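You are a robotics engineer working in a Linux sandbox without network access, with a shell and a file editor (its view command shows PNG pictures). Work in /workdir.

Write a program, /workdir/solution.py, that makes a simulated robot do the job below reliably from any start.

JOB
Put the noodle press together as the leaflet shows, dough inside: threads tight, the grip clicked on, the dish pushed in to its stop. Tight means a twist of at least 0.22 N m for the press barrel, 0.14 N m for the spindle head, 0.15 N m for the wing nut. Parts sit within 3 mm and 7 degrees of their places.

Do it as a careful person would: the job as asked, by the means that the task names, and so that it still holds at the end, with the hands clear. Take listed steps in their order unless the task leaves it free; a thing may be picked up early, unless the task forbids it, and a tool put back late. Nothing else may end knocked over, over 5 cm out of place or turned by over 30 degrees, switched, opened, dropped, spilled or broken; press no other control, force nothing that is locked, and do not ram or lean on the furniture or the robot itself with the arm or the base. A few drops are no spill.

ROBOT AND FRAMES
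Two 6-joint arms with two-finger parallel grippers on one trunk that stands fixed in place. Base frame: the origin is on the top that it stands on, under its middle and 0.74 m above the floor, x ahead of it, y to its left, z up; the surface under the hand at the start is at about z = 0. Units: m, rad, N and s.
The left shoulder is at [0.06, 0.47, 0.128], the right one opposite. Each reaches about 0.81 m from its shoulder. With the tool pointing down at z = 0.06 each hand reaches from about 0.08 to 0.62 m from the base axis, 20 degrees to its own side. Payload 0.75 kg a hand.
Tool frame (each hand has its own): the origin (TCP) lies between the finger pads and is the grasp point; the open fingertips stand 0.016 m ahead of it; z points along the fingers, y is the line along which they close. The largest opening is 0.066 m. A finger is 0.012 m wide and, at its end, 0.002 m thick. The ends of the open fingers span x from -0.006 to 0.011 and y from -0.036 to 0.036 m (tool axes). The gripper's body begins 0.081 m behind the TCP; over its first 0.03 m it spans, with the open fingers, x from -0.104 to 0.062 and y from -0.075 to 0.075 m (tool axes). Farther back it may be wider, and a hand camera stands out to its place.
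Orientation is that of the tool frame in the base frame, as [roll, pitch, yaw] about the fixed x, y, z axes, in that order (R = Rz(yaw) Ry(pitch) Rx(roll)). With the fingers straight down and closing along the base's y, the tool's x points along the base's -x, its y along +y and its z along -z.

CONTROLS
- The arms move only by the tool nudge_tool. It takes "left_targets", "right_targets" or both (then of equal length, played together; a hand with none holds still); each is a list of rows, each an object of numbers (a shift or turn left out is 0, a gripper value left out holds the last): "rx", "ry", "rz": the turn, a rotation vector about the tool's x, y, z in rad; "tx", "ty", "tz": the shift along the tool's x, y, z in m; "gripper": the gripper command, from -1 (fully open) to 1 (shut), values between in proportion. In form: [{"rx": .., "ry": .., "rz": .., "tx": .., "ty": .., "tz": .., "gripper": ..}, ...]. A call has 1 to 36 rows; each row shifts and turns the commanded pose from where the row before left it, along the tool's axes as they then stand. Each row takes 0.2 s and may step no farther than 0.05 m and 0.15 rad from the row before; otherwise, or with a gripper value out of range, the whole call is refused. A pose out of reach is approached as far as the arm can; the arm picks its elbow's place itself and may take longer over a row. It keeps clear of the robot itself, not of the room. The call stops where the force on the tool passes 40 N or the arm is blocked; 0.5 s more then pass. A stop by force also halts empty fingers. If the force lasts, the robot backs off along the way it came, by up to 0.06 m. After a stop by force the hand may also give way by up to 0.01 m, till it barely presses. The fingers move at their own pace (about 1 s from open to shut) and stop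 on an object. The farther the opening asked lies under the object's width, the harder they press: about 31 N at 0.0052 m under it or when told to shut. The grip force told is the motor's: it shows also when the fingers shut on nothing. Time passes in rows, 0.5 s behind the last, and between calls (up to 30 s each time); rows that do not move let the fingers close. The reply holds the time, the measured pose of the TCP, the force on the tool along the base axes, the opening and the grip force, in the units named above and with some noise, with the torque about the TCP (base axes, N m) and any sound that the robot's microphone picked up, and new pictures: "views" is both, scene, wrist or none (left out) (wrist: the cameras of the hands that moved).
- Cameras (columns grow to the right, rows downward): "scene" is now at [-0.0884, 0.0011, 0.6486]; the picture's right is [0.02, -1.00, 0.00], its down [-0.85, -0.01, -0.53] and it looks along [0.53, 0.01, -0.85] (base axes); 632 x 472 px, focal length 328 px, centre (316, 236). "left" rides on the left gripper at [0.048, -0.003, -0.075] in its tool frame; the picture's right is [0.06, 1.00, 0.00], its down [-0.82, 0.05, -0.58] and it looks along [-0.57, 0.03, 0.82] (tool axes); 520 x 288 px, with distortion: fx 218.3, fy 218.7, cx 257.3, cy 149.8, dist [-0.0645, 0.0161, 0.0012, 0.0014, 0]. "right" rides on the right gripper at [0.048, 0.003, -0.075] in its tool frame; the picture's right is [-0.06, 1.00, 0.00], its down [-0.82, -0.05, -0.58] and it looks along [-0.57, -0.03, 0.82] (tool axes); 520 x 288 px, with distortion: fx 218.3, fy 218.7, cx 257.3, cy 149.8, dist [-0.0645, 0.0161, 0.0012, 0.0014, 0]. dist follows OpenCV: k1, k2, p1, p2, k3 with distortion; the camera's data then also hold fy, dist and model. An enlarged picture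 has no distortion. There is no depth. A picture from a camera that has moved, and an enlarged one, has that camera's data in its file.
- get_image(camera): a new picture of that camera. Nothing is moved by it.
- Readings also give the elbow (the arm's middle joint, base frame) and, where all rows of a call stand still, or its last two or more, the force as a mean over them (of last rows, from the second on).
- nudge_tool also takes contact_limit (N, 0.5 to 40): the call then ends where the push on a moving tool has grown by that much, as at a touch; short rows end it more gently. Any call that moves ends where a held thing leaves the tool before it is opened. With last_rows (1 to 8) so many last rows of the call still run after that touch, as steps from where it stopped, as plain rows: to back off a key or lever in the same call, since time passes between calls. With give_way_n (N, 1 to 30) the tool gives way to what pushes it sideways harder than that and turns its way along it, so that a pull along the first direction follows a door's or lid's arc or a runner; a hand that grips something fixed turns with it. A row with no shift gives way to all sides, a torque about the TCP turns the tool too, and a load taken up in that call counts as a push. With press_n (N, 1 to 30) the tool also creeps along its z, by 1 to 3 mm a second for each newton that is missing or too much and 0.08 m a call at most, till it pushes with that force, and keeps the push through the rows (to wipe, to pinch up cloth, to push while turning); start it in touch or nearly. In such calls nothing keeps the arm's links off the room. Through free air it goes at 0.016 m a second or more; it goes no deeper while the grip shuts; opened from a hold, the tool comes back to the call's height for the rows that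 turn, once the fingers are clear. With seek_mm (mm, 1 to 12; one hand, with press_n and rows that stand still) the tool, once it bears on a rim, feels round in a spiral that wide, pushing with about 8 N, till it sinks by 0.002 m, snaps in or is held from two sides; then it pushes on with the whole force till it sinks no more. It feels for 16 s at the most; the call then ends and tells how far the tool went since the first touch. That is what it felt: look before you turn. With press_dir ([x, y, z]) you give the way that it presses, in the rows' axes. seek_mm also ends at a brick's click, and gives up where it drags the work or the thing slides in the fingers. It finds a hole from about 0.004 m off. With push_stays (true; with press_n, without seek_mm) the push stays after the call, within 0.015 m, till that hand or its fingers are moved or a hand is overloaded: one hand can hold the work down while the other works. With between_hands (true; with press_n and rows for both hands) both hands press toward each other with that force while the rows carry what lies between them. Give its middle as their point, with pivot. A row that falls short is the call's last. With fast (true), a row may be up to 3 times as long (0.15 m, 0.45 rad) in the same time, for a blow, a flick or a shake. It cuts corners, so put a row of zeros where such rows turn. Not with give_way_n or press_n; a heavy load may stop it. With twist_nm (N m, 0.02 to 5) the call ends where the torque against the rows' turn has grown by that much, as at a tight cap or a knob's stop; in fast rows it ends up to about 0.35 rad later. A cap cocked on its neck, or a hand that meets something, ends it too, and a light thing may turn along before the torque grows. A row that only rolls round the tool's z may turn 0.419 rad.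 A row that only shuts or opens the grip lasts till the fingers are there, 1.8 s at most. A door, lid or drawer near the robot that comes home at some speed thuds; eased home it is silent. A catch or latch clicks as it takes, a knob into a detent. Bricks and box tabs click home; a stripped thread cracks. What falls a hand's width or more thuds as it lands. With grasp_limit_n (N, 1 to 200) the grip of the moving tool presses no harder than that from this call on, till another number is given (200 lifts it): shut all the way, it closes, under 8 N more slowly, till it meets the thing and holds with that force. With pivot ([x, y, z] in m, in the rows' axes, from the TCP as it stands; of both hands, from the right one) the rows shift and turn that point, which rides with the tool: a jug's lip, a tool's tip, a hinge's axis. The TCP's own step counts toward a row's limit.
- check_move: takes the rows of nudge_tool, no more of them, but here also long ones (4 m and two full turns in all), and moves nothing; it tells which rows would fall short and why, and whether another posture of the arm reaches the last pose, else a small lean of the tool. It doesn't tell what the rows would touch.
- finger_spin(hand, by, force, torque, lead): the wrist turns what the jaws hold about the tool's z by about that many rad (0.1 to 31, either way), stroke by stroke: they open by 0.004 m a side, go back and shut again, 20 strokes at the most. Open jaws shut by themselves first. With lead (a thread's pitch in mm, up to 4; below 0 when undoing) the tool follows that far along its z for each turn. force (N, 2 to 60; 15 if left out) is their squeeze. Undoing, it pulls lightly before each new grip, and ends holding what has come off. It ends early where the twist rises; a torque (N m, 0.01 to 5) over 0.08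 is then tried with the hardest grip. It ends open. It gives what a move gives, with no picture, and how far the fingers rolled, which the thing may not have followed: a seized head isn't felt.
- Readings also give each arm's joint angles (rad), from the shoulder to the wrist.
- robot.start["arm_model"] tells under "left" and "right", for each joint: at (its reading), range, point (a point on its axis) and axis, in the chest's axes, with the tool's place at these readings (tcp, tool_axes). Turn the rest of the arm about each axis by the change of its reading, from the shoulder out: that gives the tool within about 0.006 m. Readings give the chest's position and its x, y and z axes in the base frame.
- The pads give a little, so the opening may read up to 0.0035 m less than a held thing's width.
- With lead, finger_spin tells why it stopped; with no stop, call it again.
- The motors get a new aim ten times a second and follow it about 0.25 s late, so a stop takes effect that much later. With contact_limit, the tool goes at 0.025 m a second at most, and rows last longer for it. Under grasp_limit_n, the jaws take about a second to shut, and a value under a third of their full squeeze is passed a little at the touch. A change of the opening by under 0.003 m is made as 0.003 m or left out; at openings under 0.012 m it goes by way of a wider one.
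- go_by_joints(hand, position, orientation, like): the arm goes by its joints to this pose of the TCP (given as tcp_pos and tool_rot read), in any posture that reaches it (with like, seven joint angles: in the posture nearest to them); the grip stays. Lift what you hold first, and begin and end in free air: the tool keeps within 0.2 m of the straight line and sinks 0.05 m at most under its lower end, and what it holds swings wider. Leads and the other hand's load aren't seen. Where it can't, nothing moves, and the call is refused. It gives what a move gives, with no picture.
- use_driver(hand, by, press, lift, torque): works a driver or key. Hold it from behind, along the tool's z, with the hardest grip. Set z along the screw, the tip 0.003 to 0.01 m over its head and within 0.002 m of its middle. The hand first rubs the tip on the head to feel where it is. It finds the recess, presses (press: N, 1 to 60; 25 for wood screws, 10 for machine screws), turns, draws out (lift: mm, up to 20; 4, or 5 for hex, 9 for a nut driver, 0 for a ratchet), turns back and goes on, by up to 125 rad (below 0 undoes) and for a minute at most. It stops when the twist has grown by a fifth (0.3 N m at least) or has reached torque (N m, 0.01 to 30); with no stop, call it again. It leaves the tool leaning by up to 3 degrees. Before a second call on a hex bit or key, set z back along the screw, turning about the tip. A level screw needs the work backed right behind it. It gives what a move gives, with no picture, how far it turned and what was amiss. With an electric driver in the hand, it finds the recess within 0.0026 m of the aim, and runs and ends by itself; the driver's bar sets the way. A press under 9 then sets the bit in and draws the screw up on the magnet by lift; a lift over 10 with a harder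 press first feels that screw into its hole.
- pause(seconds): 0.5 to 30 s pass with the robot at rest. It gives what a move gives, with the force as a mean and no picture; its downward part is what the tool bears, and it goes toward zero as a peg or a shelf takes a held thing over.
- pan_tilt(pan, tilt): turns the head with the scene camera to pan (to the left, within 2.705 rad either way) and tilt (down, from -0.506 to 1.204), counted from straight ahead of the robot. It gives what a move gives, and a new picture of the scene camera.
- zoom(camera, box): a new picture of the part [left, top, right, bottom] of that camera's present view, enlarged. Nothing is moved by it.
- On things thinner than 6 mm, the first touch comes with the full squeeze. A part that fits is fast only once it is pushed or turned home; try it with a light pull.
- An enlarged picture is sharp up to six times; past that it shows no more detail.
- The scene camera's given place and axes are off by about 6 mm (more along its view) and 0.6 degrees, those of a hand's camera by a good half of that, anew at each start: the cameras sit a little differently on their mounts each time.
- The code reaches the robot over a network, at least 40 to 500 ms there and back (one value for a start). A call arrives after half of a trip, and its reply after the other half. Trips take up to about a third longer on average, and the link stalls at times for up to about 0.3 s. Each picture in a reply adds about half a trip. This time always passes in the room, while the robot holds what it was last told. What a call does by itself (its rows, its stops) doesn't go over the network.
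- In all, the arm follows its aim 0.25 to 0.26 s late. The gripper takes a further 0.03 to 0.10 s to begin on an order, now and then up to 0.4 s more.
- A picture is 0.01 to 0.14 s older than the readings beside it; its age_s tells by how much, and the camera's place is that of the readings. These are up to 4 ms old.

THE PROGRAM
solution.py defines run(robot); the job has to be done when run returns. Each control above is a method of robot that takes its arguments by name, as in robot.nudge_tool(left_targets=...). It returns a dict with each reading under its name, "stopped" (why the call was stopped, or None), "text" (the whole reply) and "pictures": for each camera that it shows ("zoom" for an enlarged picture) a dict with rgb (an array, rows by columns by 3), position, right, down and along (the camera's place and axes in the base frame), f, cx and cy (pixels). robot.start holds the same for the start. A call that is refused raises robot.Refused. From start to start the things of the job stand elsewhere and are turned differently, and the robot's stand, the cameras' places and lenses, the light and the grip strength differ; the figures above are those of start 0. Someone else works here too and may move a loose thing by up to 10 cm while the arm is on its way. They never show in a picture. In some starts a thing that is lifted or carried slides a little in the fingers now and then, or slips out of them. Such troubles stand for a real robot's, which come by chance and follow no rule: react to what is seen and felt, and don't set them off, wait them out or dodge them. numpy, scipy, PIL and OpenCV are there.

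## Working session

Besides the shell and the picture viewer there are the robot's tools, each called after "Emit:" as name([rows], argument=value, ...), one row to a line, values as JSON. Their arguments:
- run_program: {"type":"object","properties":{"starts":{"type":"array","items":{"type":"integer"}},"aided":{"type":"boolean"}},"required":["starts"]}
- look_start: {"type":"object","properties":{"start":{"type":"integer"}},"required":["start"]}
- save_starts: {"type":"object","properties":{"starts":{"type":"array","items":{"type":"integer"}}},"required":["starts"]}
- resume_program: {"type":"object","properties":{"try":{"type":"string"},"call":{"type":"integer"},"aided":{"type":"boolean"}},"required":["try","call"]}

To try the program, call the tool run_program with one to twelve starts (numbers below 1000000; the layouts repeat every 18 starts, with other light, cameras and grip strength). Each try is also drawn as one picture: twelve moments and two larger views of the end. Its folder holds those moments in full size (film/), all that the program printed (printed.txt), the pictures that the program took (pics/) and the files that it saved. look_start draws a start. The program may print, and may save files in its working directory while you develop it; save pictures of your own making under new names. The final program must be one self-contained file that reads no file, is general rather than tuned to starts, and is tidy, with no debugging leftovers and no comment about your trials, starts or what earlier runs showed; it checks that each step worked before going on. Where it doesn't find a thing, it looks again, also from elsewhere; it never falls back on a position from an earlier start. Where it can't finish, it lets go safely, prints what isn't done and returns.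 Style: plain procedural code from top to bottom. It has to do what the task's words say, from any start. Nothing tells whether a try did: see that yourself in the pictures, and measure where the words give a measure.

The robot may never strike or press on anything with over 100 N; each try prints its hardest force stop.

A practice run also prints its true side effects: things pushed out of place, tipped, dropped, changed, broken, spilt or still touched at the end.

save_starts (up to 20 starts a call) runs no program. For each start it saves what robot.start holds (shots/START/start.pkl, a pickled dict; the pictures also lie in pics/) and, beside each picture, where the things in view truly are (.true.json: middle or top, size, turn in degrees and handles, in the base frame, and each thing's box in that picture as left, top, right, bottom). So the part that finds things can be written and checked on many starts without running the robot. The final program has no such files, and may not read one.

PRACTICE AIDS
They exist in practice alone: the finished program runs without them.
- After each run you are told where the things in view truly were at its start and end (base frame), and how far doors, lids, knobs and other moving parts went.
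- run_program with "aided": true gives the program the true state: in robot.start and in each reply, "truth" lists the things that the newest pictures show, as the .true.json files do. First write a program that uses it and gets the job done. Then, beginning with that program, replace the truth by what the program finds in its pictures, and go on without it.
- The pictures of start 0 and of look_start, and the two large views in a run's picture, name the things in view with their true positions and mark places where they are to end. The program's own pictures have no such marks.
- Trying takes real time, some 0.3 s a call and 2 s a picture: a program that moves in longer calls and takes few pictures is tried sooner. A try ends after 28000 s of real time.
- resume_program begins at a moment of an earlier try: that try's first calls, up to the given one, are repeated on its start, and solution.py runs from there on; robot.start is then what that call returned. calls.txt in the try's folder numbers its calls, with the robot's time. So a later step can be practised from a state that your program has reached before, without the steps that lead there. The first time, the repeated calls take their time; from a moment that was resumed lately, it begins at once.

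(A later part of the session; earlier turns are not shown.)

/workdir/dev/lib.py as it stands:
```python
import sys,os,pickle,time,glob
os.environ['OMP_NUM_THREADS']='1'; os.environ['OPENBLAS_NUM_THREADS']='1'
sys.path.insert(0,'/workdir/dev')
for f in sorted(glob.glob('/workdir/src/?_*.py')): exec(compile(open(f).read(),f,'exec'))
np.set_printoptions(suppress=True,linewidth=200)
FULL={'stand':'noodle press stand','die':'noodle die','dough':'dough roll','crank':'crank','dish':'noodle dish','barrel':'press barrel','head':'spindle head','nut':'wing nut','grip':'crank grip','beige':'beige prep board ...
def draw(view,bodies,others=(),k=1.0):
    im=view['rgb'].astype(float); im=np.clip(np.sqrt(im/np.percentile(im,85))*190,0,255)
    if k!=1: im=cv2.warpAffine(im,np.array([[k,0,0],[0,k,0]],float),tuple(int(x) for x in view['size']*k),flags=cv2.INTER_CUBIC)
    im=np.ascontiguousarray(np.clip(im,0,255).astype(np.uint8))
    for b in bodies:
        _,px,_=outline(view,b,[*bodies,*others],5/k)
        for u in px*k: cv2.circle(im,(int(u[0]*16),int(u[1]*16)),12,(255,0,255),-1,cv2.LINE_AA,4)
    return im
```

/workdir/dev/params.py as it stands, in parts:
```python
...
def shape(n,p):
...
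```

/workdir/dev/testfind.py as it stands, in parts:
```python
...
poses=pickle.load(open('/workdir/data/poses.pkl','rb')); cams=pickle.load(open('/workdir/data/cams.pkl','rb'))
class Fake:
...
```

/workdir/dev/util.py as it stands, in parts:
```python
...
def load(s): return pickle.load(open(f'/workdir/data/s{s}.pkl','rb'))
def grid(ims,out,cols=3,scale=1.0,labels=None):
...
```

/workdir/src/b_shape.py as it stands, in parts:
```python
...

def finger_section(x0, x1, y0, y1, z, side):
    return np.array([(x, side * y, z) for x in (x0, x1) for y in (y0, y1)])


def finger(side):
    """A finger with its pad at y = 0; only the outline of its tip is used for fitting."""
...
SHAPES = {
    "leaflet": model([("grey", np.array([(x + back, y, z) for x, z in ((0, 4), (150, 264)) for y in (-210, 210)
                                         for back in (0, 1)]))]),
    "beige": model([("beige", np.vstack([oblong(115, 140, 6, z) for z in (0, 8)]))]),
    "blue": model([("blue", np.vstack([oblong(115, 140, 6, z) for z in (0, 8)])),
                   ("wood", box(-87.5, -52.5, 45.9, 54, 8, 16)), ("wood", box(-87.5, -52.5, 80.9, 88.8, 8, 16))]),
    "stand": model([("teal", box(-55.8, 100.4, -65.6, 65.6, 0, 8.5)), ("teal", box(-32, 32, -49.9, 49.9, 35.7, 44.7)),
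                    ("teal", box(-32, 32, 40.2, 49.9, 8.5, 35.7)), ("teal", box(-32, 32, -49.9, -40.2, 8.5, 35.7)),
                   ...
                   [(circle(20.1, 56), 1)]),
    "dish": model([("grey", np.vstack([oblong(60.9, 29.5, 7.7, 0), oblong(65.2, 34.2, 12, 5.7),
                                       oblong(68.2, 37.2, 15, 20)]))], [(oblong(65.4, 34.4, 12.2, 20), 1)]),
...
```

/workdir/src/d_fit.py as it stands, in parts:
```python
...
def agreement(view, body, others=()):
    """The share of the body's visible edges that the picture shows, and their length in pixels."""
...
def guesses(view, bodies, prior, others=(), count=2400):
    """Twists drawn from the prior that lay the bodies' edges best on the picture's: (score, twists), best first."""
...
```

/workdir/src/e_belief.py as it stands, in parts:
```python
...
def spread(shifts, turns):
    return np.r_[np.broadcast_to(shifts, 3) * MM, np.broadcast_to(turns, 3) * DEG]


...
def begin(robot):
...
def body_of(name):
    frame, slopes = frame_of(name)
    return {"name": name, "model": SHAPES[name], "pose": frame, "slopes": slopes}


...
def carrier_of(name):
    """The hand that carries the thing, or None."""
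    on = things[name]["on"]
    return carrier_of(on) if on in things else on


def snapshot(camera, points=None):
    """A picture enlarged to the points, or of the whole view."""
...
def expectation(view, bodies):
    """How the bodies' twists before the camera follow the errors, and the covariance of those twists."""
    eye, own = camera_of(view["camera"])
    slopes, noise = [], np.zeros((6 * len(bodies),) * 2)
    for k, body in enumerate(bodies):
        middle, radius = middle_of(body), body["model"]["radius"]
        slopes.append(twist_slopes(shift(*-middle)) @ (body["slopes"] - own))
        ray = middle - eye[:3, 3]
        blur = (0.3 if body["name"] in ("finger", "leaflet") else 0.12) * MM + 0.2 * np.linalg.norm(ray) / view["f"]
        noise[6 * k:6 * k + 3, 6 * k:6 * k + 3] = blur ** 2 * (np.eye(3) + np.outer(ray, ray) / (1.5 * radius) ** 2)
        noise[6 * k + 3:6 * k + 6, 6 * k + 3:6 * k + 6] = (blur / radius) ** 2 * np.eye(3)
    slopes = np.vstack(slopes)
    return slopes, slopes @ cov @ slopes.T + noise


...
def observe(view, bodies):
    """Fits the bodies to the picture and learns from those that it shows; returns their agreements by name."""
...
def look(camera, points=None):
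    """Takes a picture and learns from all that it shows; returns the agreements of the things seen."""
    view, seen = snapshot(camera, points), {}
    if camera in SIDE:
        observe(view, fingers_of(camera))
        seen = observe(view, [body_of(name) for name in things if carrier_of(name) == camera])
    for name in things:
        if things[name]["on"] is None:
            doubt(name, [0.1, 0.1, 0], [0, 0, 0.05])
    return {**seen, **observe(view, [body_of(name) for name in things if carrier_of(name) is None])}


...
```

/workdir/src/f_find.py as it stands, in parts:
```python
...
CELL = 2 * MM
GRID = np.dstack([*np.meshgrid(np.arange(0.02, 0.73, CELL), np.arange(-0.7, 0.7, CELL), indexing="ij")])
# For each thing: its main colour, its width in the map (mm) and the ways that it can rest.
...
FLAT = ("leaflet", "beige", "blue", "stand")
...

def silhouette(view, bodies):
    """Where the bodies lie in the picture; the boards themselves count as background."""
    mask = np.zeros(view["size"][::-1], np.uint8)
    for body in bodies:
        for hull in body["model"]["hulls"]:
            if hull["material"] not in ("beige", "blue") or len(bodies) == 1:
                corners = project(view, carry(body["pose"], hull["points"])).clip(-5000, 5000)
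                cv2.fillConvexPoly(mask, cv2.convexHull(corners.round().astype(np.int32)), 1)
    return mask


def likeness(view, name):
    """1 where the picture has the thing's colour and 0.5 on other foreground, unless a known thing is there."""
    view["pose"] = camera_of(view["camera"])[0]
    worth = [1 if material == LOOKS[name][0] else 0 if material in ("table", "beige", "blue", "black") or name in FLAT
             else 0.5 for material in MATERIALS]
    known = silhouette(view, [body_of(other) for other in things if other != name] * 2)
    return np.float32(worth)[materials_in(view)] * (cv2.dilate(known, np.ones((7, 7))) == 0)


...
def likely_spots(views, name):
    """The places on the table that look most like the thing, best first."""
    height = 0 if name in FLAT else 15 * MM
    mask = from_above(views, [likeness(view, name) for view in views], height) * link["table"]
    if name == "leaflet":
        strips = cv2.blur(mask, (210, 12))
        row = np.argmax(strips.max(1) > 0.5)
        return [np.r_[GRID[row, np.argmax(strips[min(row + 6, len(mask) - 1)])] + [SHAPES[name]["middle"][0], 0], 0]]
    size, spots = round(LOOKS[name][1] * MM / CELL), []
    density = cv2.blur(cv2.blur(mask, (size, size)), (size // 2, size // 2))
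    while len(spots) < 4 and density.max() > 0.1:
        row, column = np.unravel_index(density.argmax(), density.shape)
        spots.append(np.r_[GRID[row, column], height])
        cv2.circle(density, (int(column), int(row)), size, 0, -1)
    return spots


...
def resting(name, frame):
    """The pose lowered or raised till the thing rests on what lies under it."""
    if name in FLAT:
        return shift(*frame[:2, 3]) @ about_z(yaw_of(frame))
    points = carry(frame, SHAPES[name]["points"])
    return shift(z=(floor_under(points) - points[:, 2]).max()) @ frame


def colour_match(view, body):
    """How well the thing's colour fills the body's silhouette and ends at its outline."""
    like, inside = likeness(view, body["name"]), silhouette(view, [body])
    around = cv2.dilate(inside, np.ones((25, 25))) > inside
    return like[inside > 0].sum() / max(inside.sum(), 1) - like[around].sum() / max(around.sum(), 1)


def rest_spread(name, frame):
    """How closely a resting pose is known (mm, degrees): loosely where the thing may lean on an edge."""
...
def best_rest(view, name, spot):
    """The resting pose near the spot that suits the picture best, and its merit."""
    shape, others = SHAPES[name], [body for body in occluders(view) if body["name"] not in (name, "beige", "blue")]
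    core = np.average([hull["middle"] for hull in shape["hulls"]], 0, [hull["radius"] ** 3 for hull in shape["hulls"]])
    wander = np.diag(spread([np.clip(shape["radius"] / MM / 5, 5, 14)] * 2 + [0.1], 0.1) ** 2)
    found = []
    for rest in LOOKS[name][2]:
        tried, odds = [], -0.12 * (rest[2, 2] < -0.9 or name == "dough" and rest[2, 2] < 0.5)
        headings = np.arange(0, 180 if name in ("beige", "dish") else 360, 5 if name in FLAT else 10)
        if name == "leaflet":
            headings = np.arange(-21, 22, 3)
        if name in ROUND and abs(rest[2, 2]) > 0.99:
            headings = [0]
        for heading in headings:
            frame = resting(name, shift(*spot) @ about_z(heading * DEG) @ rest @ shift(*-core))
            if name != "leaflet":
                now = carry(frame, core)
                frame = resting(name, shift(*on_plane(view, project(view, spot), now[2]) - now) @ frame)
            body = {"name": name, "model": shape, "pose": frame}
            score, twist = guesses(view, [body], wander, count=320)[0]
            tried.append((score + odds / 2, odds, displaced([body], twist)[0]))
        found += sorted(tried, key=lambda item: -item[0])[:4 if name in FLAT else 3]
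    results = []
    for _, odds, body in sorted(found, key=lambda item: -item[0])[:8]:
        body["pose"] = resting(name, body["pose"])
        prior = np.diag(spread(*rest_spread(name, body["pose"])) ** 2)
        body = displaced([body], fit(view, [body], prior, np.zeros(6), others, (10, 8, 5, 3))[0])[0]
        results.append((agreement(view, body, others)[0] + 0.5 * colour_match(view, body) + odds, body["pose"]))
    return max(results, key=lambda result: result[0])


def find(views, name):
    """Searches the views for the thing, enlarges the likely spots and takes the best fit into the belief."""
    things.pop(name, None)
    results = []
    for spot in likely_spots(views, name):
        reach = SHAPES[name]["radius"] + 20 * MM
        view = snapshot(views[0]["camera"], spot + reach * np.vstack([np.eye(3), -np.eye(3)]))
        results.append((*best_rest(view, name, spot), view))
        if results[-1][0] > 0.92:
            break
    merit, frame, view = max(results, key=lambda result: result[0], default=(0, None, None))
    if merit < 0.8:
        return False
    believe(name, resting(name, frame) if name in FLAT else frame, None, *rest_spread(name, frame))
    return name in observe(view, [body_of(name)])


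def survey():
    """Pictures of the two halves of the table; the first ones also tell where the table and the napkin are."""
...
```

View /workdir/start0/pics/000_scene.png

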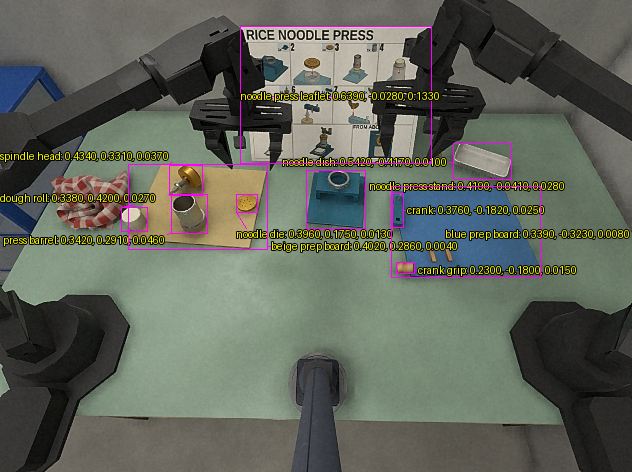

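```bash
cd /workdir && cat dev/util.py && cat solution.py && ls pics runs/008_start0 runs/008_start0/* | head -80; cat runs/008_start0/calls.txt | head -30
```

```text
import pickle, numpy as np, cv2
from PIL import Image, ImageDraw
def load(s): return pickle.load(open(f'/workdir/data/s{s}.pkl','rb'))
def grid(ims,out,cols=3,scale=1.0,labels=None):
    ims=[Image.fromarray(np.ascontiguousarray(i).astype(np.uint8)) for i in ims]
    w=int(max(i.width for i in ims)*scale);h=int(max(i.height for i in ims)*scale)
    rows=(len(ims)+cols-1)//cols
    W=Image.new('RGB',(w*cols,h*rows))
    for k,im in enumerate(ims):
        im=im.resize((int(im.width*scale),int(im.height*scale)),Image.LANCZOS)
        if labels: ImageDraw.Draw(im).text((3,3),str(labels[k]),fill=(255,255,0))
        W.paste(im,((k%cols)*w,(k//cols)*h))
    W.save(out)
def plot(series,w=460,h=190,title=''):
    im=np.full((h,w,3),255,np.uint8); X=np.concatenate([s[0] for s in series]); Y=np.concatenate([s[1] for s in series])
    x0,x1,y0,y1=X.min(),X.max()+1e-9,Y.min(),Y.max()+1e-9
    f=lambda x,y:(int(45+(x-x0)/(x1-x0)*(w-55)),int(h-16-(y-y0)/(y1-y0)*(h-26)))
    for y in np.linspace(y0,y1,5): cv2.line(im,f(x0,y),f(x1,y),(220,220,220)); cv2.putText(im,'%.3g'%y,(0,f(x0,y)[1]),0,.35,(0,0,0))
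    for x in np.linspace(x0,x1,5): cv2.line(im,f(x,y0),f(x,y1),(220,220,220)); cv2.putText(im,'%.3g'%x,(f(x,y0)[0]-22,h-3),0,.35,(0,0,0))
    for x,y,c,ln in series:
        p=[f(a,b) for a,b in zip(x,y)]
        if ln: cv2.polylines(im,[np.array(p)],False,c)
        if ln!=2:
            for u in p: cv2.circle(im,u,2,c,-1)
    cv2.putText(im,title,(50,12),0,.4,(0,0,0)); return im
import sys; sys.path.insert(0,'/workdir/dev')
from quick import *
def run(robot):
    begin(robot)
    rng=np.random.default_rng(0)
    C={h:tool(S.r,h) for h in SIDE}; out=[]
    def go(Q,n=1):
        R={}
        for h in SIDE:
            q0=backward(h,C[h]); Ts=[forward(h,q0+(Q[h]-q0)*i/n) for i in range(n+1)]; C[h]=Ts[-1]; R[h+'_targets']=rows_path(Ts)
        r=call('nudge_tool',**R); out.append(({k:v for k,v in r.items() if k not in('pictures','text','truth')},dict(Q),'move'))
    def wait(s):
        r=call('pause',seconds=s); out.append(({k:v for k,v in r.items() if k not in('pictures','text','truth')},out[-1][1],'pause'))
    Q={'left':backward('left',pose(DOWN,[0.22,0.02,0.15])),'right':backward('right',pose(DOWN,[0.3,-0.35,0.15]))}
    go(Q,14); wait(0.5); wait(2)
    for rep in range(2):
      for sg in (1,-1,-1,1):
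        for i in range(8):
            Q={h:Q[h]+sg*0.004*np.array([1,1,-1,1,1,1])*(1 if rep==0 else np.array([.5,1,-1,.5,.5,.5])) for h in SIDE}; go(Q)
            if i==7: wait(2)
    for i in range(40):
        Q={h:Q[h]+rng.normal(size=6)*rng.choice([0.003,0.01,0.02]) for h in SIDE}; go(Q,2)
        if i%4==0: wait(1)
    pickle.dump(out,open('data.pkl','wb'))
    print(S.r['text'])
runs/008_start0/calls.txt
runs/008_start0/data2.pkl
runs/008_start0/film.png
runs/008_start0/printed.txt
runs/008_start0/solution.py

pics:

runs/008_start0:
calls.txt
data2.pkl
film
film.png
pics
printed.txt
solution.py

runs/008_start0/film:
00_0s.png
01_1s.png
02_6s.png
03_11s.png
04_13s.png
05_17s.png
06_29s.png
07_35s.png
08_36s.png
09_40s.png
10_47s.png
11_47s.png

runs/008_start0/pics:
000_left.json
000_left.png
000_right.json
000_right.png
000_scene.json
000_scene.png
001_scene.json
001_scene.png
005_zoom.json
005_zoom.png
006_scene.json
006_scene.png
007_zoom.json
007_zoom.png
010_zoom.json
010_zoom.png
011_scene.json
011_scene.png
012_zoom.json
012_zoom.png
015_zoom.json
015_zoom.png
016_scene.json
016_scene.png
017_zoom.json
017_zoom.png
020_zoom.json
020_zoom.png
021_scene.json
021_scene.png
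022_zoom.json
022_zoom.png
036_right.json
036_right.png
040_scene.json
040_scene.png
042_scene.json
042_scene.png
048_scene.json
048_scene.png
1 1.1 s pan_tilt
2 5.6 s nudge_tool
3 6.3 s nudge_tool
4 6.4 s zoom
5 6.5 s get_image
6 6.6 s zoom
7 9.7 s nudge_tool
8 10.5 s nudge_tool
9 10.5 s zoom
10 10.6 s get_image
11 10.7 s zoom
12 11.6 s nudge_tool
13 13.1 s nudge_tool
14 13.2 s zoom
15 13.3 s get_image
16 13.4 s zoom
17 16.5 s nudge_tool
18 17.3 s nudge_tool
19 17.3 s zoom
20 17.4 s get_image
21 17.6 s zoom
22 19.2 s nudge_tool
23 23.3 s nudge_tool
24 25.4 s nudge_tool
25 26.4 s nudge_tool
26 27.2 s nudge_tool
27 28.0 s nudge_tool
28 28.8 s nudge_tool
29 29.6 s nudge_tool
30 30.4 s nudge_tool
```

```bash
cd /workdir && ls runs/002_start0/pics/*.png runs/003_start0/pics/*.png | head -60; cat runs/009_start27/printed.txt | tail -40; ls /tmp/*.png | head -50
```

```text
runs/002_start0/pics/000_left.png
runs/002_start0/pics/000_right.png
runs/002_start0/pics/000_scene.png
runs/002_start0/pics/001_left.png
runs/002_start0/pics/001_right.png
runs/002_start0/pics/001_scene.png
runs/003_start0/pics/000_left.png
runs/003_start0/pics/000_right.png
runs/003_start0/pics/000_scene.png
runs/003_start0/pics/001_left.png
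runs/003_start0/pics/001_right.png
runs/003_start0/pics/001_scene.png
runs/003_start0/pics/002_zoom.png
runs/003_start0/pics/003_zoom.png
runs/003_start0/pics/004_zoom.png
runs/003_start0/pics/005_zoom.png
runs/003_start0/pics/006_zoom.png
runs/003_start0/pics/007_zoom.png
runs/003_start0/pics/008_zoom.png
runs/003_start0/pics/009_zoom.png
runs/003_start0/pics/010_zoom.png
runs/003_start0/pics/011_zoom.png
runs/003_start0/pics/012_zoom.png
runs/003_start0/pics/013_zoom.png
runs/003_start0/pics/014_zoom.png
runs/003_start0/pics/015_zoom.png
runs/003_start0/pics/016_zoom.png
runs/003_start0/pics/017_zoom.png
t: 185.5
left_tcp_pos: [0.1728, -0.0558, 0.17]
left_tool_rot: [-2.841, 0.046, 3.133]
left_ft_force: [0.3, -0.2, -3.9]
left_wrist_torque: [0.18, -0.02, -0.05]
left_width: 0.0661
left_finger_force: 0.2
left_joint angles: [1.351, 0.428, 0.0, 1.196, 0.028, 1.215, 1.328]
left_elbow: [0.099, 0.2962, 0.376]
right_tcp_pos: [0.3001, -0.3383, 0.1563]
right_tool_rot: [-3.138, 0.03, -3.075]
right_ft_force: [7.0, 4.0, 1.6]
right_wrist_torque: [-0.12, 0.03, -0.07]
right_width: 0.0661
right_finger_force: 0.0
right_joint angles: [0.513, -0.264, 0.0, 2.096, -0.016, 1.286, 0.45]
right_elbow: [0.042, -0.4799, 0.433]
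left joints allow a turn about the tool's z of: [4.363, -1.571]
right joints allow a turn about the tool's z of: [2.618, -3.491]
chest position: [-0.0001, -0.0, 0.128]
chest axes: [[1.0, 0.0, 0.0], [0.0, 1.0, 0.0], [0.0, 0.0, 1.0]]
head pan, tilt: [-0.01, 1.018]
/tmp/a.png
/tmp/b.png
/tmp/f0.png
/tmp/f1.png
/tmp/f10.png
/tmp/f11.png
/tmp/f12.png
/tmp/f13.png
/tmp/f14.png
/tmp/f15.png
/tmp/f16.png
/tmp/f17.png
/tmp/f2.png
/tmp/f3.png
/tmp/f4.png
/tmp/f5.png
/tmp/f6.png
/tmp/f7.png
/tmp/f8.png
/tmp/f9.png
/tmp/m0.png
/tmp/m1.png
```

```bash
cd /workdir && python -c "
import sys; sys.path.insert(0,'dev')
from util import *
ims=[np.array(Image.open(f'runs/003_start0/pics/{k:03d}_zoom.png').convert('RGB')) for k in range(2,18)]
grid(ims,'/tmp/a.png',4,0.6,labels=list(range(2,18)))"
```

```text
(no output)
```

View /tmp/a.png

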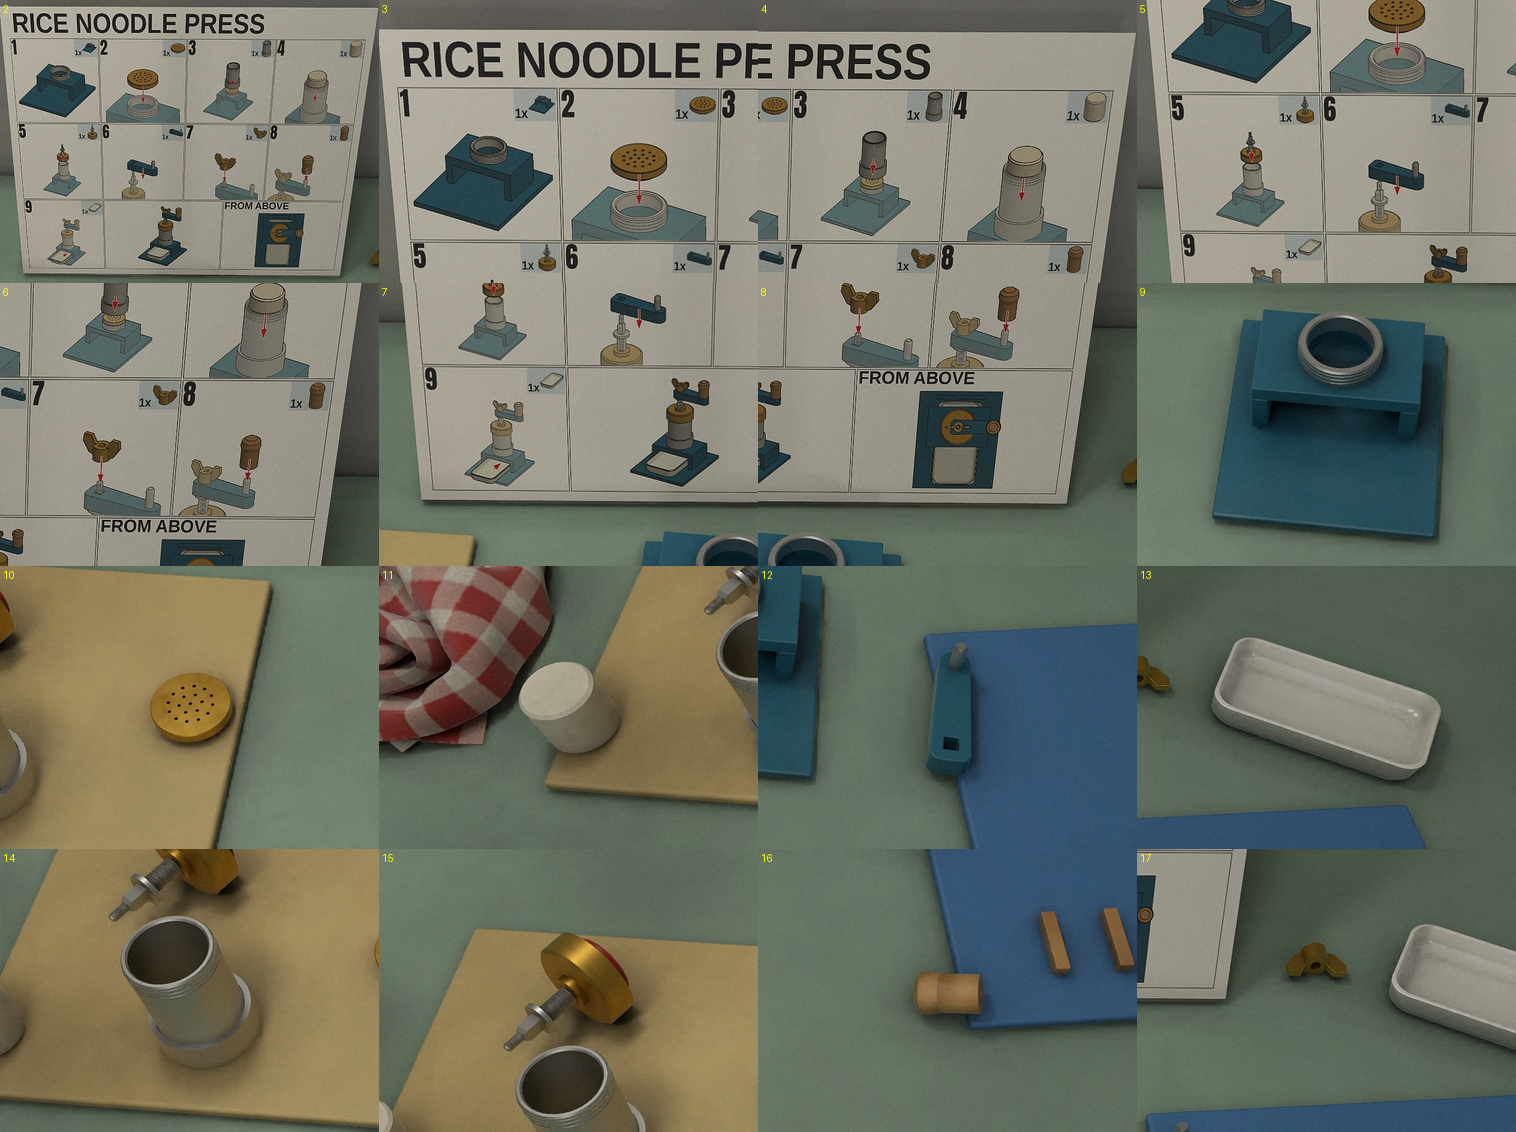

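```bash
cd /workdir && python - <<'E'
import re
s=open('src/f_find.py').read()
s=s.replace("np.arange(-0.7, 0.7, CELL)","np.arange(-0.76, 0.76, CELL)")
s=s.replace("strips = cv2.blur(mask, (210, 12))","strips = cv2.blur(mask, (210, 12), borderType=cv2.BORDER_CONSTANT)")
s=s.replace('''def silhouette(view, bodies):
    """Where the bodies lie in the picture; the boards themselves count as background."""
    mask = np.zeros(view["size"][::-1], np.uint8)
    for body in bodies:
        for hull in body["model"]["hulls"]:
            if hull["material"] not in ("beige", "blue") or len(bodies) == 1:''','''def silhouette(view, bodies, without=()):
    """Where the bodies lie in the picture, less their pieces of the given materials."""
    mask = np.zeros(view["size"][::-1], np.uint8)
    for body in bodies:
        for hull in body["model"]["hulls"]:
            if hull["material"] not in without:''')
s=s.replace('[body_of(other) for other in things if other != name] * 2)','[body_of(other) for other in things if other != name], ("beige", "blue"))')
open('src/f_find.py','w').write(s)
E
cat > /tmp/t10.py <<'E'
import sys; sys.argv=['x']
exec(open('/workdir/dev/testfind.py').read())
s=10; d=load(s); R=Fake(d); begin(R); V=survey(); log=[]
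for n in list(SHAPES)[:9]: find(V,n)
sp=likely_spots(V,'crank'); print(sp)
T=cams[s]@poses[s,'crank'][0]; print(T.round(3))
v=snapshot('scene',sp[0]+0.06*np.vstack([np.eye(3),-np.eye(3)]))
m,F=best_rest(v,'crank',sp[0]); print(m,F.round(3))
b=lambda T:{'name':'crank','model':SHAPES['crank'],'pose':T}
print(agreement(v,b(T)),colour_match(v,b(T)),agreement(v,b(F)),colour_match(v,b(F)))
grid([draw(v,[b(T)]),draw(v,[b(F)])],'/tmp/a.png',2)
E
python /tmp/t10.py; python dev/testfind.py 4
```

```text
[array([ 0.28 , -0.166,  0.015]), array([ 0.254, -0.202,  0.015]), array([ 0.362, -0.148,  0.015]), array([ 0.274, -0.03 ,  0.015])]
[[-0.494  0.869 -0.     0.276]
 [-0.869 -0.494  0.    -0.15 ]
 [-0.     0.     1.     0.   ]
 [ 0.     0.     0.     1.   ]]
0.9350689772185052 [[ 0.406 -0.913 -0.04   0.268]
 [ 0.913  0.407 -0.017 -0.201]
 [ 0.032 -0.029  0.999 -0.001]
 [ 0.     0.     0.     1.   ]]
(0.0820574015378952, 972.0) 0.07100938014904024 (0.5193278193473816, 952.0) 0.8314823157422473
4 12s 15 leaflet:1.15  | beige:1.17 12/0 | blue:0.93 9/0 | stand:1.04 10/0 | dish:1.26 12/0 | head:1.02 12/0 | dough:0.49,1.26 12/1 | barrel:1.12 12/0 | die:1.24 11/0 | crank:0.97 20/179YAW | grip:1.17 9/0 | nut:1.23 10/2
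```

View /tmp/a.png

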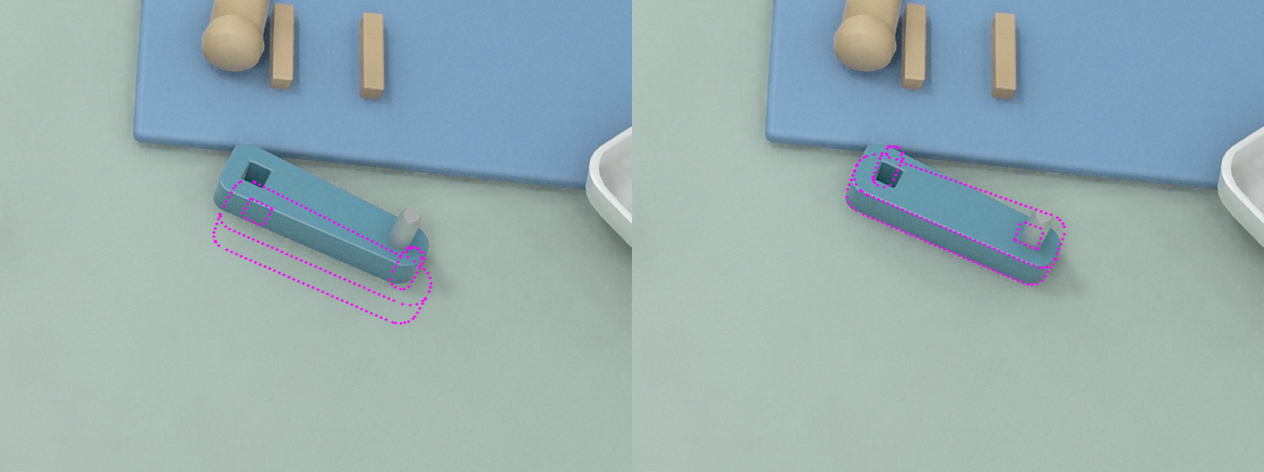

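```bash
cd /workdir && python - <<'E'
s=open('src/f_find.py').read()
s=s.replace('''[np.clip(shape["radius"] / MM / 5, 5, 14)] * 2 + [0.1], 0.1) ** 2)''','''[np.clip(shape["radius"] / MM / 5, 5, 14)] * 2 + [0.1], [0.1, 0.1, 3]) ** 2)''')
s=s.replace("guesses(view, [body], wander, count=320)[0]","guesses(view, [body], wander, count=560)[0]")
s=s.replace("np.arange(0, 180 if name in (\"beige\", \"dish\") else 360, 5 if name in FLAT else 10)","np.arange(0, 180 if name in (\"beige\", \"dish\") else 360, 6 if name in FLAT else 10)")
s=s.replace("[:4 if name in FLAT else 3]","[:4]")
s=s.replace("for _, odds, body in sorted(found, key=lambda item: -item[0])[:8]:","for _, odds, body in sorted(found, key=lambda item: -item[0])[:14]:")
open('src/f_find.py','w').write(s)
E
(python dev/testfind.py 0 1 2 3 4 5 6 7 8 > /tmp/o1.txt &  python dev/testfind.py 9 10 11 12 13 14 15 16 17 > /tmp/o2.txt; wait); cat /tmp/o1.txt /tmp/o2.txt | sed 's/leaflet/lf/;s/beige/be/;s/ | /|/g'
```

```text
0 15s 14 lf:1.27 |be:1.09 2/0|blue:1.18 4/0|stand:1.22 2/0|dish:1.27 4/0|head:1.08 1/0|dough:1.23 1/2|barrel:0.95 2/1|die:1.30 1/1|crank:1.25 3/0|grip:1.21 3/0|nut:1.24 3/1
1 16s 16 lf:1.35 |be:0.86,0.08 7/0|blue:1.13 9/0|stand:1.17 8/0|dish:1.28 8/0|head:1.09 9/0|dough:0.46,1.30 7/0|barrel:1.14 8/0|die:1.30 9/0|crank:1.29 8/0|grip:1.21 8/0|nut:1.18 9/0
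2 15s 16 lf:1.01 |be:1.12 4/0|blue:1.32 2/0|stand:1.25 3/0|dish:1.35 2/0|head:1.13 4/0|dough:0.51,0.47,1.33 3/1|barrel:1.09 5/0|die:1.33 4/1|crank:1.02 4/1|grip:1.22 3/0|nut:1.31 2/1
3 17s 18 lf:1.15 |be:1.12 9/0|blue:1.03 2/0|stand:1.08 5/0|dish:1.35 2/0|head:1.01 8/1|dough:1.20 6/0|barrel:0.89,0.53,0.36,0.38 7/0|die:1.33 8/0|crank:0.43,1.12 4/0|grip:1.23 4/1|nut:1.25 4/1
4 15s 15 lf:1.15 |be:1.17 12/0|blue:0.93 9/0|stand:1.04 10/0|dish:1.26 12/0|head:1.01 12/0|dough:0.46,1.26 12/1|barrel:1.12 12/0|die:1.24 11/0|crank:0.99 20/179YAW|grip:1.17 9/0|nut:1.23 9/2
5 15s 15 lf:1.29 |be:1.02 11/0|blue:1.09 8/0|stand:1.13 9/0|dish:1.33 8/0|head:1.10 10/0|dough:0.57,1.19 10/1|barrel:1.09 9/0|die:1.32 11/0|crank:1.33 9/1|grip:1.25 8/0|nut:1.28 9/1
6 22s 20 lf:1.35 |be:0.98 2/0|blue:1.18 3/0|stand:1.18 3/0|dish:1.26 5/0|head:0.88,0.50,0.52,0.29 3/0|dough:1.24 2/1|barrel:0.87,0.50,0.35,0.36 2/0|die:1.33 3/0|crank:1.05 4/0|grip:1.10 3/0|nut:1.24 3/0
7 14s 15 lf:1.36 |be:1.20 17/0|blue:1.22 9/0|stand:1.08 13/0|dish:1.33 10/0|head:1.10 17/0|dough:0.57,1.29 13/1|barrel:1.15 18/1|die:1.32 15/0|crank:1.31 7/0|grip:1.25 11/1|nut:1.30 10/1
8 15s 16 lf:1.13 |be:1.17 7/0|blue:1.17 2/0|stand:1.09 4/0|dish:1.31 3/0|head:0.52,1.06 7/1|dough:0.46,1.23 7/0|barrel:1.12 7/1|die:1.33 9/0|crank:1.28 2/0|grip:1.22 3/1|nut:1.31 3/1
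9 14s 14 lf:1.36 |be:0.93 9/0|blue:1.19 7/0|stand:1.17 7/0|dish:1.34 6/0|head:1.12 7/0|dough:1.16 9/0|barrel:0.96 9/0|die:1.35 7/0|crank:1.32 7/0|grip:1.20 7/0|nut:1.24 7/1
10 17s 17 lf:1.37 |be:1.02 17/0|blue:1.12 17/0|stand:1.20 17/0|dish:1.31 16/0|head:1.02 17/0|dough:1.23 17/2|barrel:0.91,0.50,0.27,0.34 17/1|die:1.34 16/0|crank:1.33 16/1|grip:1.24 16/0|nut:1.30 17/0
11 17s 15 lf:1.35 |be:1.14 3/0|blue:1.05 7/0|stand:1.10 6/0|dish:1.31 7/0|head:1.01 5/0|dough:0.53,1.35 5/0|barrel:1.05 5/0|die:1.33 4/0|crank:1.23 8/1|grip:1.21 7/0|nut:1.21 7/1
12 14s 15 lf:1.20 |be:1.24 11/0|blue:1.16 7/0|stand:1.22 7/0|dish:1.34 7/0|head:1.10 8/1|dough:0.64,1.26 8/1|barrel:0.98 9/1|die:1.33 9/1|crank:1.36 7/1|grip:1.20 8/0|nut:1.23 7/1
13 26s 28 lf:1.25 |be:0.77,0.11,0.45,0.17 FAIL |blue:0.84,0.10,0.17 11/0|stand:0.88,0.27,0.32,0.38 16/0|dish:1.30 10/1|head:0.83,0.53,0.27,0.33 30/1|dough:0.94 22/12|barrel:0.68,0.42,0.35,0.48 FAIL |die:1.33 13/1|crank:1.07 16/179YAW|grip:1.19 12/0|nut:1.24 11/1
14 16s 15 lf:1.20 |be:1.04 6/0|blue:0.97 8/0|stand:1.09 8/0|dish:1.31 9/0|head:1.11 7/0|dough:0.52,1.19 7/3|barrel:1.11 7/1|die:1.09 6/0|crank:1.33 7/0|grip:1.27 7/1|nut:1.28 7/0
15 15s 15 lf:1.37 |be:1.07 8/0|blue:1.20 10/0|stand:1.17 9/0|dish:1.33 9/0|head:0.99 9/0|dough:0.46,1.37 9/0|barrel:1.07 9/0|die:1.33 9/0|crank:1.13 9/0|grip:1.22 10/0|nut:1.28 11/0
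16 14s 16 lf:1.18 |be:0.99 9/0|blue:1.08 10/0|stand:1.13 9/0|dish:1.32 11/0|head:1.11 9/0|dough:0.43,0.41,1.35 8/1|barrel:1.11 7/1|die:1.29 9/0|crank:1.32 9/0|grip:1.32 8/0|nut:1.27 10/1
17 13s 15 lf:1.07 |be:1.03 8/0|blue:0.98 5/0|stand:1.13 6/0|dish:1.32 6/0|head:1.09 5/0|dough:0.64,1.29 5/1|barrel:1.10 6/0|die:1.32 6/0|crank:1.27 5/1|grip:1.23 6/1|nut:1.28 5/1
```

```bash
cd /workdir && cat > /tmp/t10.py <<'E'
import sys; sys.argv=['x']
exec(open('/workdir/dev/testfind.py').read())
ims=[]
for s,name in ((4,'crank'),(13,'beige'),(13,'barrel')):
    things.clear(); link.clear(); errors[:]=0; cov[:]=0
    d=load(s); R=Fake(d); begin(R); V=survey(); log=[]
    for n in SHAPES:
        if n==name: break
        find(V,n); print(n,log[-1:],(errors[:6]/spread(1,1)).round(1))
    sp=likely_spots(V,name)
    v=snapshot('scene',sp[0]+(SHAPES[name]['radius']+.02)*np.vstack([np.eye(3),-np.eye(3)]))
    m,F=best_rest(v,name,sp[0]); print(m,F.round(3))
    b=lambda T:{'name':name,'model':SHAPES[name],'pose':T}
    print(agreement(v,b(F)),colour_match(v,b(F)))
    ims+=[draw(v,[b(F)])]
ims.append(np.array(Image.open('/tmp/f13.png').convert('RGB'))[:,:632])
grid(ims,'/tmp/a.png',2)
E
python /tmp/t10.py
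```

```text
leaflet ['1.15'] [-0.2 -0.5  8.9 -0.1 -0.1 -0. ]
beige ['1.17'] [ 0.5 -0.2  7.7 -0.  -0.2  0.1]
blue ['0.93'] [-2.3 -0.9  5.3 -0.1  0.1 -0.2]
stand ['1.04'] [-2.5  0.2  5.8 -0.   0.1 -0.2]
dish ['1.26'] [-2.3  0.1  5.8 -0.   0.1 -0.2]
head ['1.01'] [-2.4  0.2  5.9 -0.   0.1 -0.2]
dough ['1.27'] [-2.5  0.3  6.  -0.   0.1 -0.2]
barrel ['1.12'] [-2.5  0.3  6.  -0.   0.1 -0.2]
die ['1.24'] [-2.4  0.1  5.9 -0.   0.1 -0.2]
0.9833331873104464 [[ 0.895  0.446  0.008  0.17 ]
 [ 0.446 -0.895 -0.016 -0.391]
 [-0.     0.018 -1.     0.031]
 [ 0.     0.     0.     1.   ]]
(0.7487294673919678, 752.0) 0.709207439836957
leaflet ['1.25'] [ 1.7 -0.2  1.9 -0.   0.4  0.1]
0.9731219587523798 [[-0.997 -0.081 -0.001  0.363]
 [ 0.081 -0.997 -0.004  0.361]
 [-0.001 -0.004  1.     0.   ]
 [ 0.     0.     0.     1.   ]]
(0.6136435866355896, 952.0) 0.7189567442335806
leaflet ['1.24'] [  1.3   1.  -10.5   0.1   0.1   0.1]
beige ['0.16'] [  1.3   1.  -10.5   0.1   0.1   0.1]
blue ['0.16'] [ 6.1  1.3 -1.3  0.1 -0.7  1.1]
stand ['0.40'] [1.3 4.  9.2 0.4 0.1 0.3]
dish ['1.30'] [1.4 3.9 9.3 0.4 0.1 0.3]
head ['0.33'] [-0.6  4.1 10.6  0.5  0.2  0.2]
dough ['0.96'] [-1.   4.  10.8  0.4  0.2  0.2]
0.7004843797516589 [[ 0.991 -0.134  0.003  0.308]
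 [ 0.134  0.991  0.005  0.371]
 [-0.003 -0.005  1.     0.001]
 [ 0.     0.     0.     1.   ]]
(0.47835686802864075, 1388.0) 0.44425502344603635
```

View /tmp/a.png

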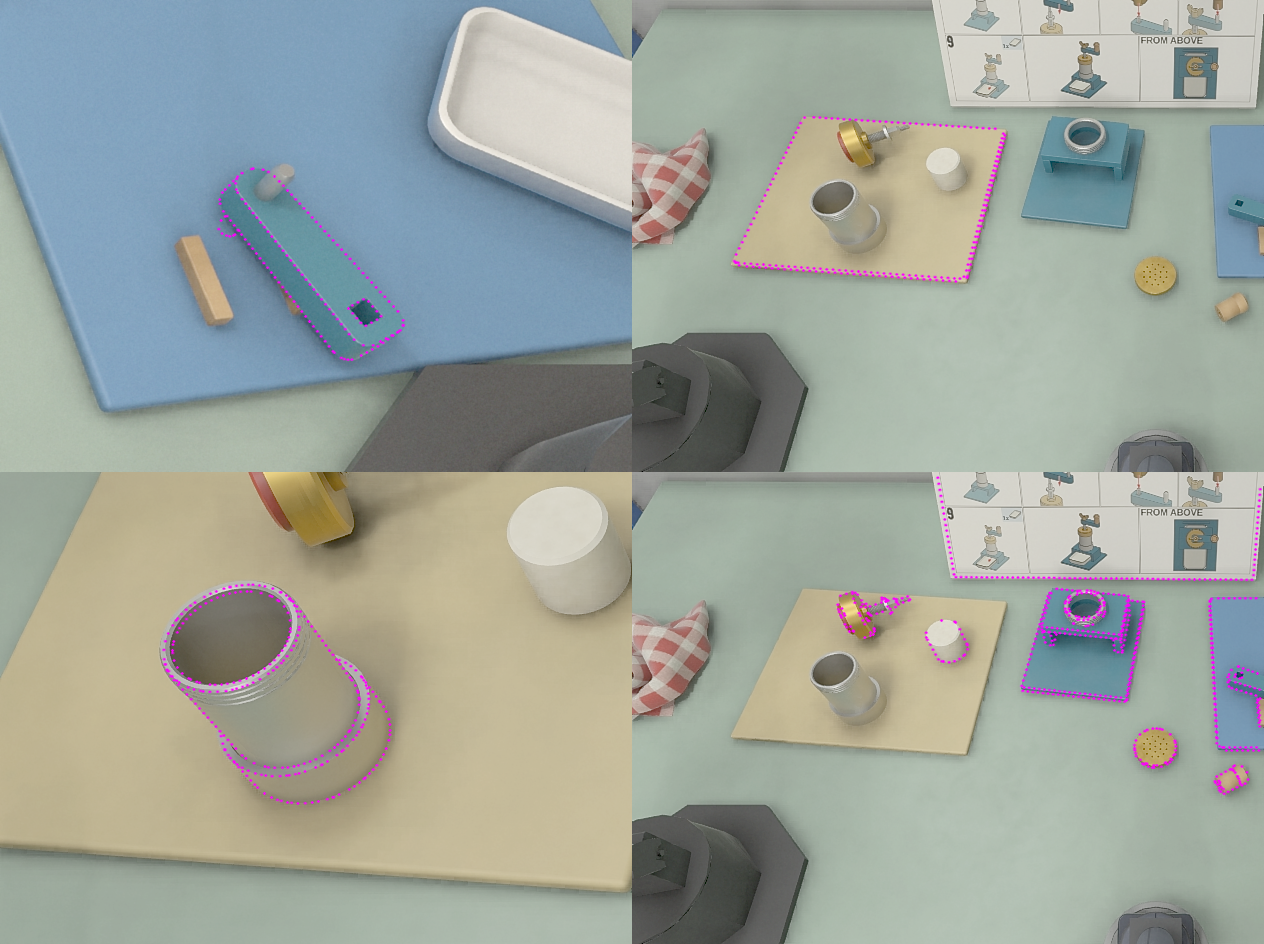

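```bash
cd /workdir && python - <<'E'
s=open('src/b_shape.py').read()
a=s.index('    "leaflet": model'); b=s.index('    "beige": model'); c=s.index('    "stand": model'); d=s.index('    "dish": model')
s=s[:a]+s[c:d]+s[b:c]+s[a:b]+s[d:]
s=s.replace('max()}\n\n\n\ndef finger_section','max()}\n\n\ndef finger_section')
open('src/b_shape.py','w').write(s)
s=open('src/f_find.py').read()
s=s.replace('''        found += sorted(tried, key=lambda item: -item[0])[:4]
    results = []
    for _, odds, body in sorted(found, key=lambda item: -item[0])[:14]:
        body["pose"] = resting(name, body["pose"])
        prior = np.diag(spread(*rest_spread(name, body["pose"])) ** 2)
''','''        found += sorted(tried, key=lambda item: -item[0])[:4]
    results = []
    for _, odds, body in found:
        body.update(pose=resting(name, body["pose"]), slopes=0)
        prior = expectation(view, [body])[1] + np.diag(spread(*rest_spread(name, body["pose"])) ** 2)
''')
s=s.replace("tried.append((score + odds / 2, odds,","tried.append((score, odds,")
s=s.replace("odds = [], -0.12 *","odds = [], -0.2 *")
s=s.replace("    return name in observe(view, [body_of(name)])","    return name == \"leaflet\" or name in observe(view, [body_of(name)])")
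open('src/f_find.py','w').write(s)
s=open('src/e_belief.py').read()
s=s.replace('''(0.3 if body["name"] in ("finger", "leaflet") else 0.12)''','''(0.3 if body["name"] == "finger" else 0.12)''')
s=s.replace("for name in things if carrier_of(name) is None])}","for name in things if not carrier_of(name) and name != \"leaflet\"])}")
open('src/e_belief.py','w').write(s)
E
(python dev/testfind.py 0 1 2 3 4 5 6 7 8 > /tmp/o1.txt &  python dev/testfind.py 9 10 11 12 13 14 15 16 17 > /tmp/o2.txt; wait); cat /tmp/o1.txt /tmp/o2.txt | sed 's/leaflet/lf/;s/beige/be/;s/ | /|/g;s/[a-z]*://g'
```

```text
0 15s 14 1.26 6/0|1.09 5/0|1.14 6/0|1.27 |1.27 7/0|1.09 5/0|1.23 5/2|0.96 6/1|1.30 6/1|1.25 6/0|1.21 7/0|1.25 6/1
1 17s 15 1.19 7/0|1.11 8/0|1.11 7/0|1.35 |1.28 6/0|1.09 8/0|0.44,1.31 8/0|1.14 8/0|1.30 8/0|1.29 8/0|1.21 7/0|1.18 7/0
2 16s 16 1.25 4/0|1.18 7/0|1.34 4/0|1.28 |1.34 4/0|1.12 6/0|0.47,0.49,1.33 7/0|1.09 9/0|1.32 6/2|1.04 7/1|1.25 6/2|1.30 5/1
3 19s 18 1.07 3/0|1.23 5/0|1.09 1/0|1.31 |1.35 1/0|1.01 4/0|1.20 4/0|0.89,0.52,0.36,0.32 4/1|1.33 5/1|0.40,1.12 3/0|1.24 3/0|1.24 1/0
4 18s 16 1.02 10/0|1.20 13/0|1.05 7/0|1.25 |1.25 14/1|1.02 13/1|0.44,1.26 15/1|1.12 13/0|1.24 11/0|0.91,1.14 10/1|1.18 9/0|1.24 8/2
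5 17s 15 1.14 9/0|1.15 10/0|1.10 9/0|1.28 |1.33 9/0|1.10 9/0|0.52,1.20 9/2|1.10 9/0|1.31 11/1|1.33 10/1|1.24 9/0|1.28 9/1
6 24s 20 1.19 5/0|1.18 6/0|1.22 5/0|1.30 |1.26 5/0|0.88,0.50,0.86,0.29 7/0|1.24 6/2|0.87,0.50,0.25,0.37 6/0|1.36 8/0|1.05 5/0|1.10 5/0|1.25 5/0
7 17s 15 1.08 11/0|1.21 15/0|1.21 8/0|1.36 |1.33 9/0|1.12 14/0|0.49,1.29 12/0|1.15 16/1|1.33 13/0|1.31 7/1|1.25 10/1|1.30 9/1
8 22s 16 1.11 4/0|1.20 7/0|1.24 1/0|1.22 |1.30 5/0|0.54,1.06 7/1|0.50,1.24 6/0|1.11 7/1|1.32 9/0|1.28 3/0|1.22 3/1|1.30 3/0
9 16s 14 1.21 5/0|1.18 4/0|1.21 4/0|1.36 |1.33 3/0|1.12 3/0|1.16 4/0|0.97 5/1|1.35 4/0|1.32 4/0|1.20 4/0|1.23 4/1
10 18s 17 1.22 13/0|1.07 14/0|1.13 13/0|1.39 |1.31 12/0|1.03 14/0|1.24 14/2|0.91,0.49,0.25,0.34 13/1|1.35 13/1|1.33 13/1|1.23 12/0|1.30 13/0
11 16s 15 1.16 4/0|1.11 5/0|1.13 6/0|1.36 |1.31 6/0|1.01 5/0|0.54,1.35 5/0|1.06 4/0|1.34 4/0|1.22 6/1|1.22 6/0|1.21 6/1
12 16s 15 1.22 3/0|1.25 7/0|1.20 4/0|1.32 |1.34 4/0|1.12 4/0|0.65,1.27 4/1|1.02 5/0|1.35 5/1|1.36 4/1|1.22 4/0|1.23 4/1
13 17s 14 1.12 9/0|1.11 9/0|1.14 8/0|1.33 |1.31 9/0|1.02 9/0|1.17 9/0|0.94 8/0|1.33 8/0|1.25 9/0|1.20 8/0|1.23 8/0
14 17s 15 1.23 5/0|1.23 6/0|1.20 5/0|1.32 |1.33 5/0|1.14 5/0|0.49,1.18 6/2|1.11 6/1|1.10 7/0|1.33 5/0|1.28 5/1|1.26 5/0
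15 17s 15 1.17 8/0|1.05 7/0|1.20 9/0|1.37 |1.33 8/0|0.99 8/0|0.46,1.37 8/1|1.00 8/0|1.34 9/0|1.13 8/0|1.22 8/0|1.27 9/0
16 18s 15 1.14 7/0|1.01 8/0|1.18 8/0|1.27 |1.32 10/0|1.11 8/0|0.42,1.36 7/1|1.12 7/1|1.30 8/0|1.33 7/0|1.31 6/0|1.27 8/1
17 19s 15 1.14 9/0|1.08 9/0|1.09 11/0|1.29 |1.32 11/0|1.10 9/0|0.64,1.29 9/1|1.12 11/0|1.32 12/0|1.27 10/1|1.23 11/1|1.27 10/1
```

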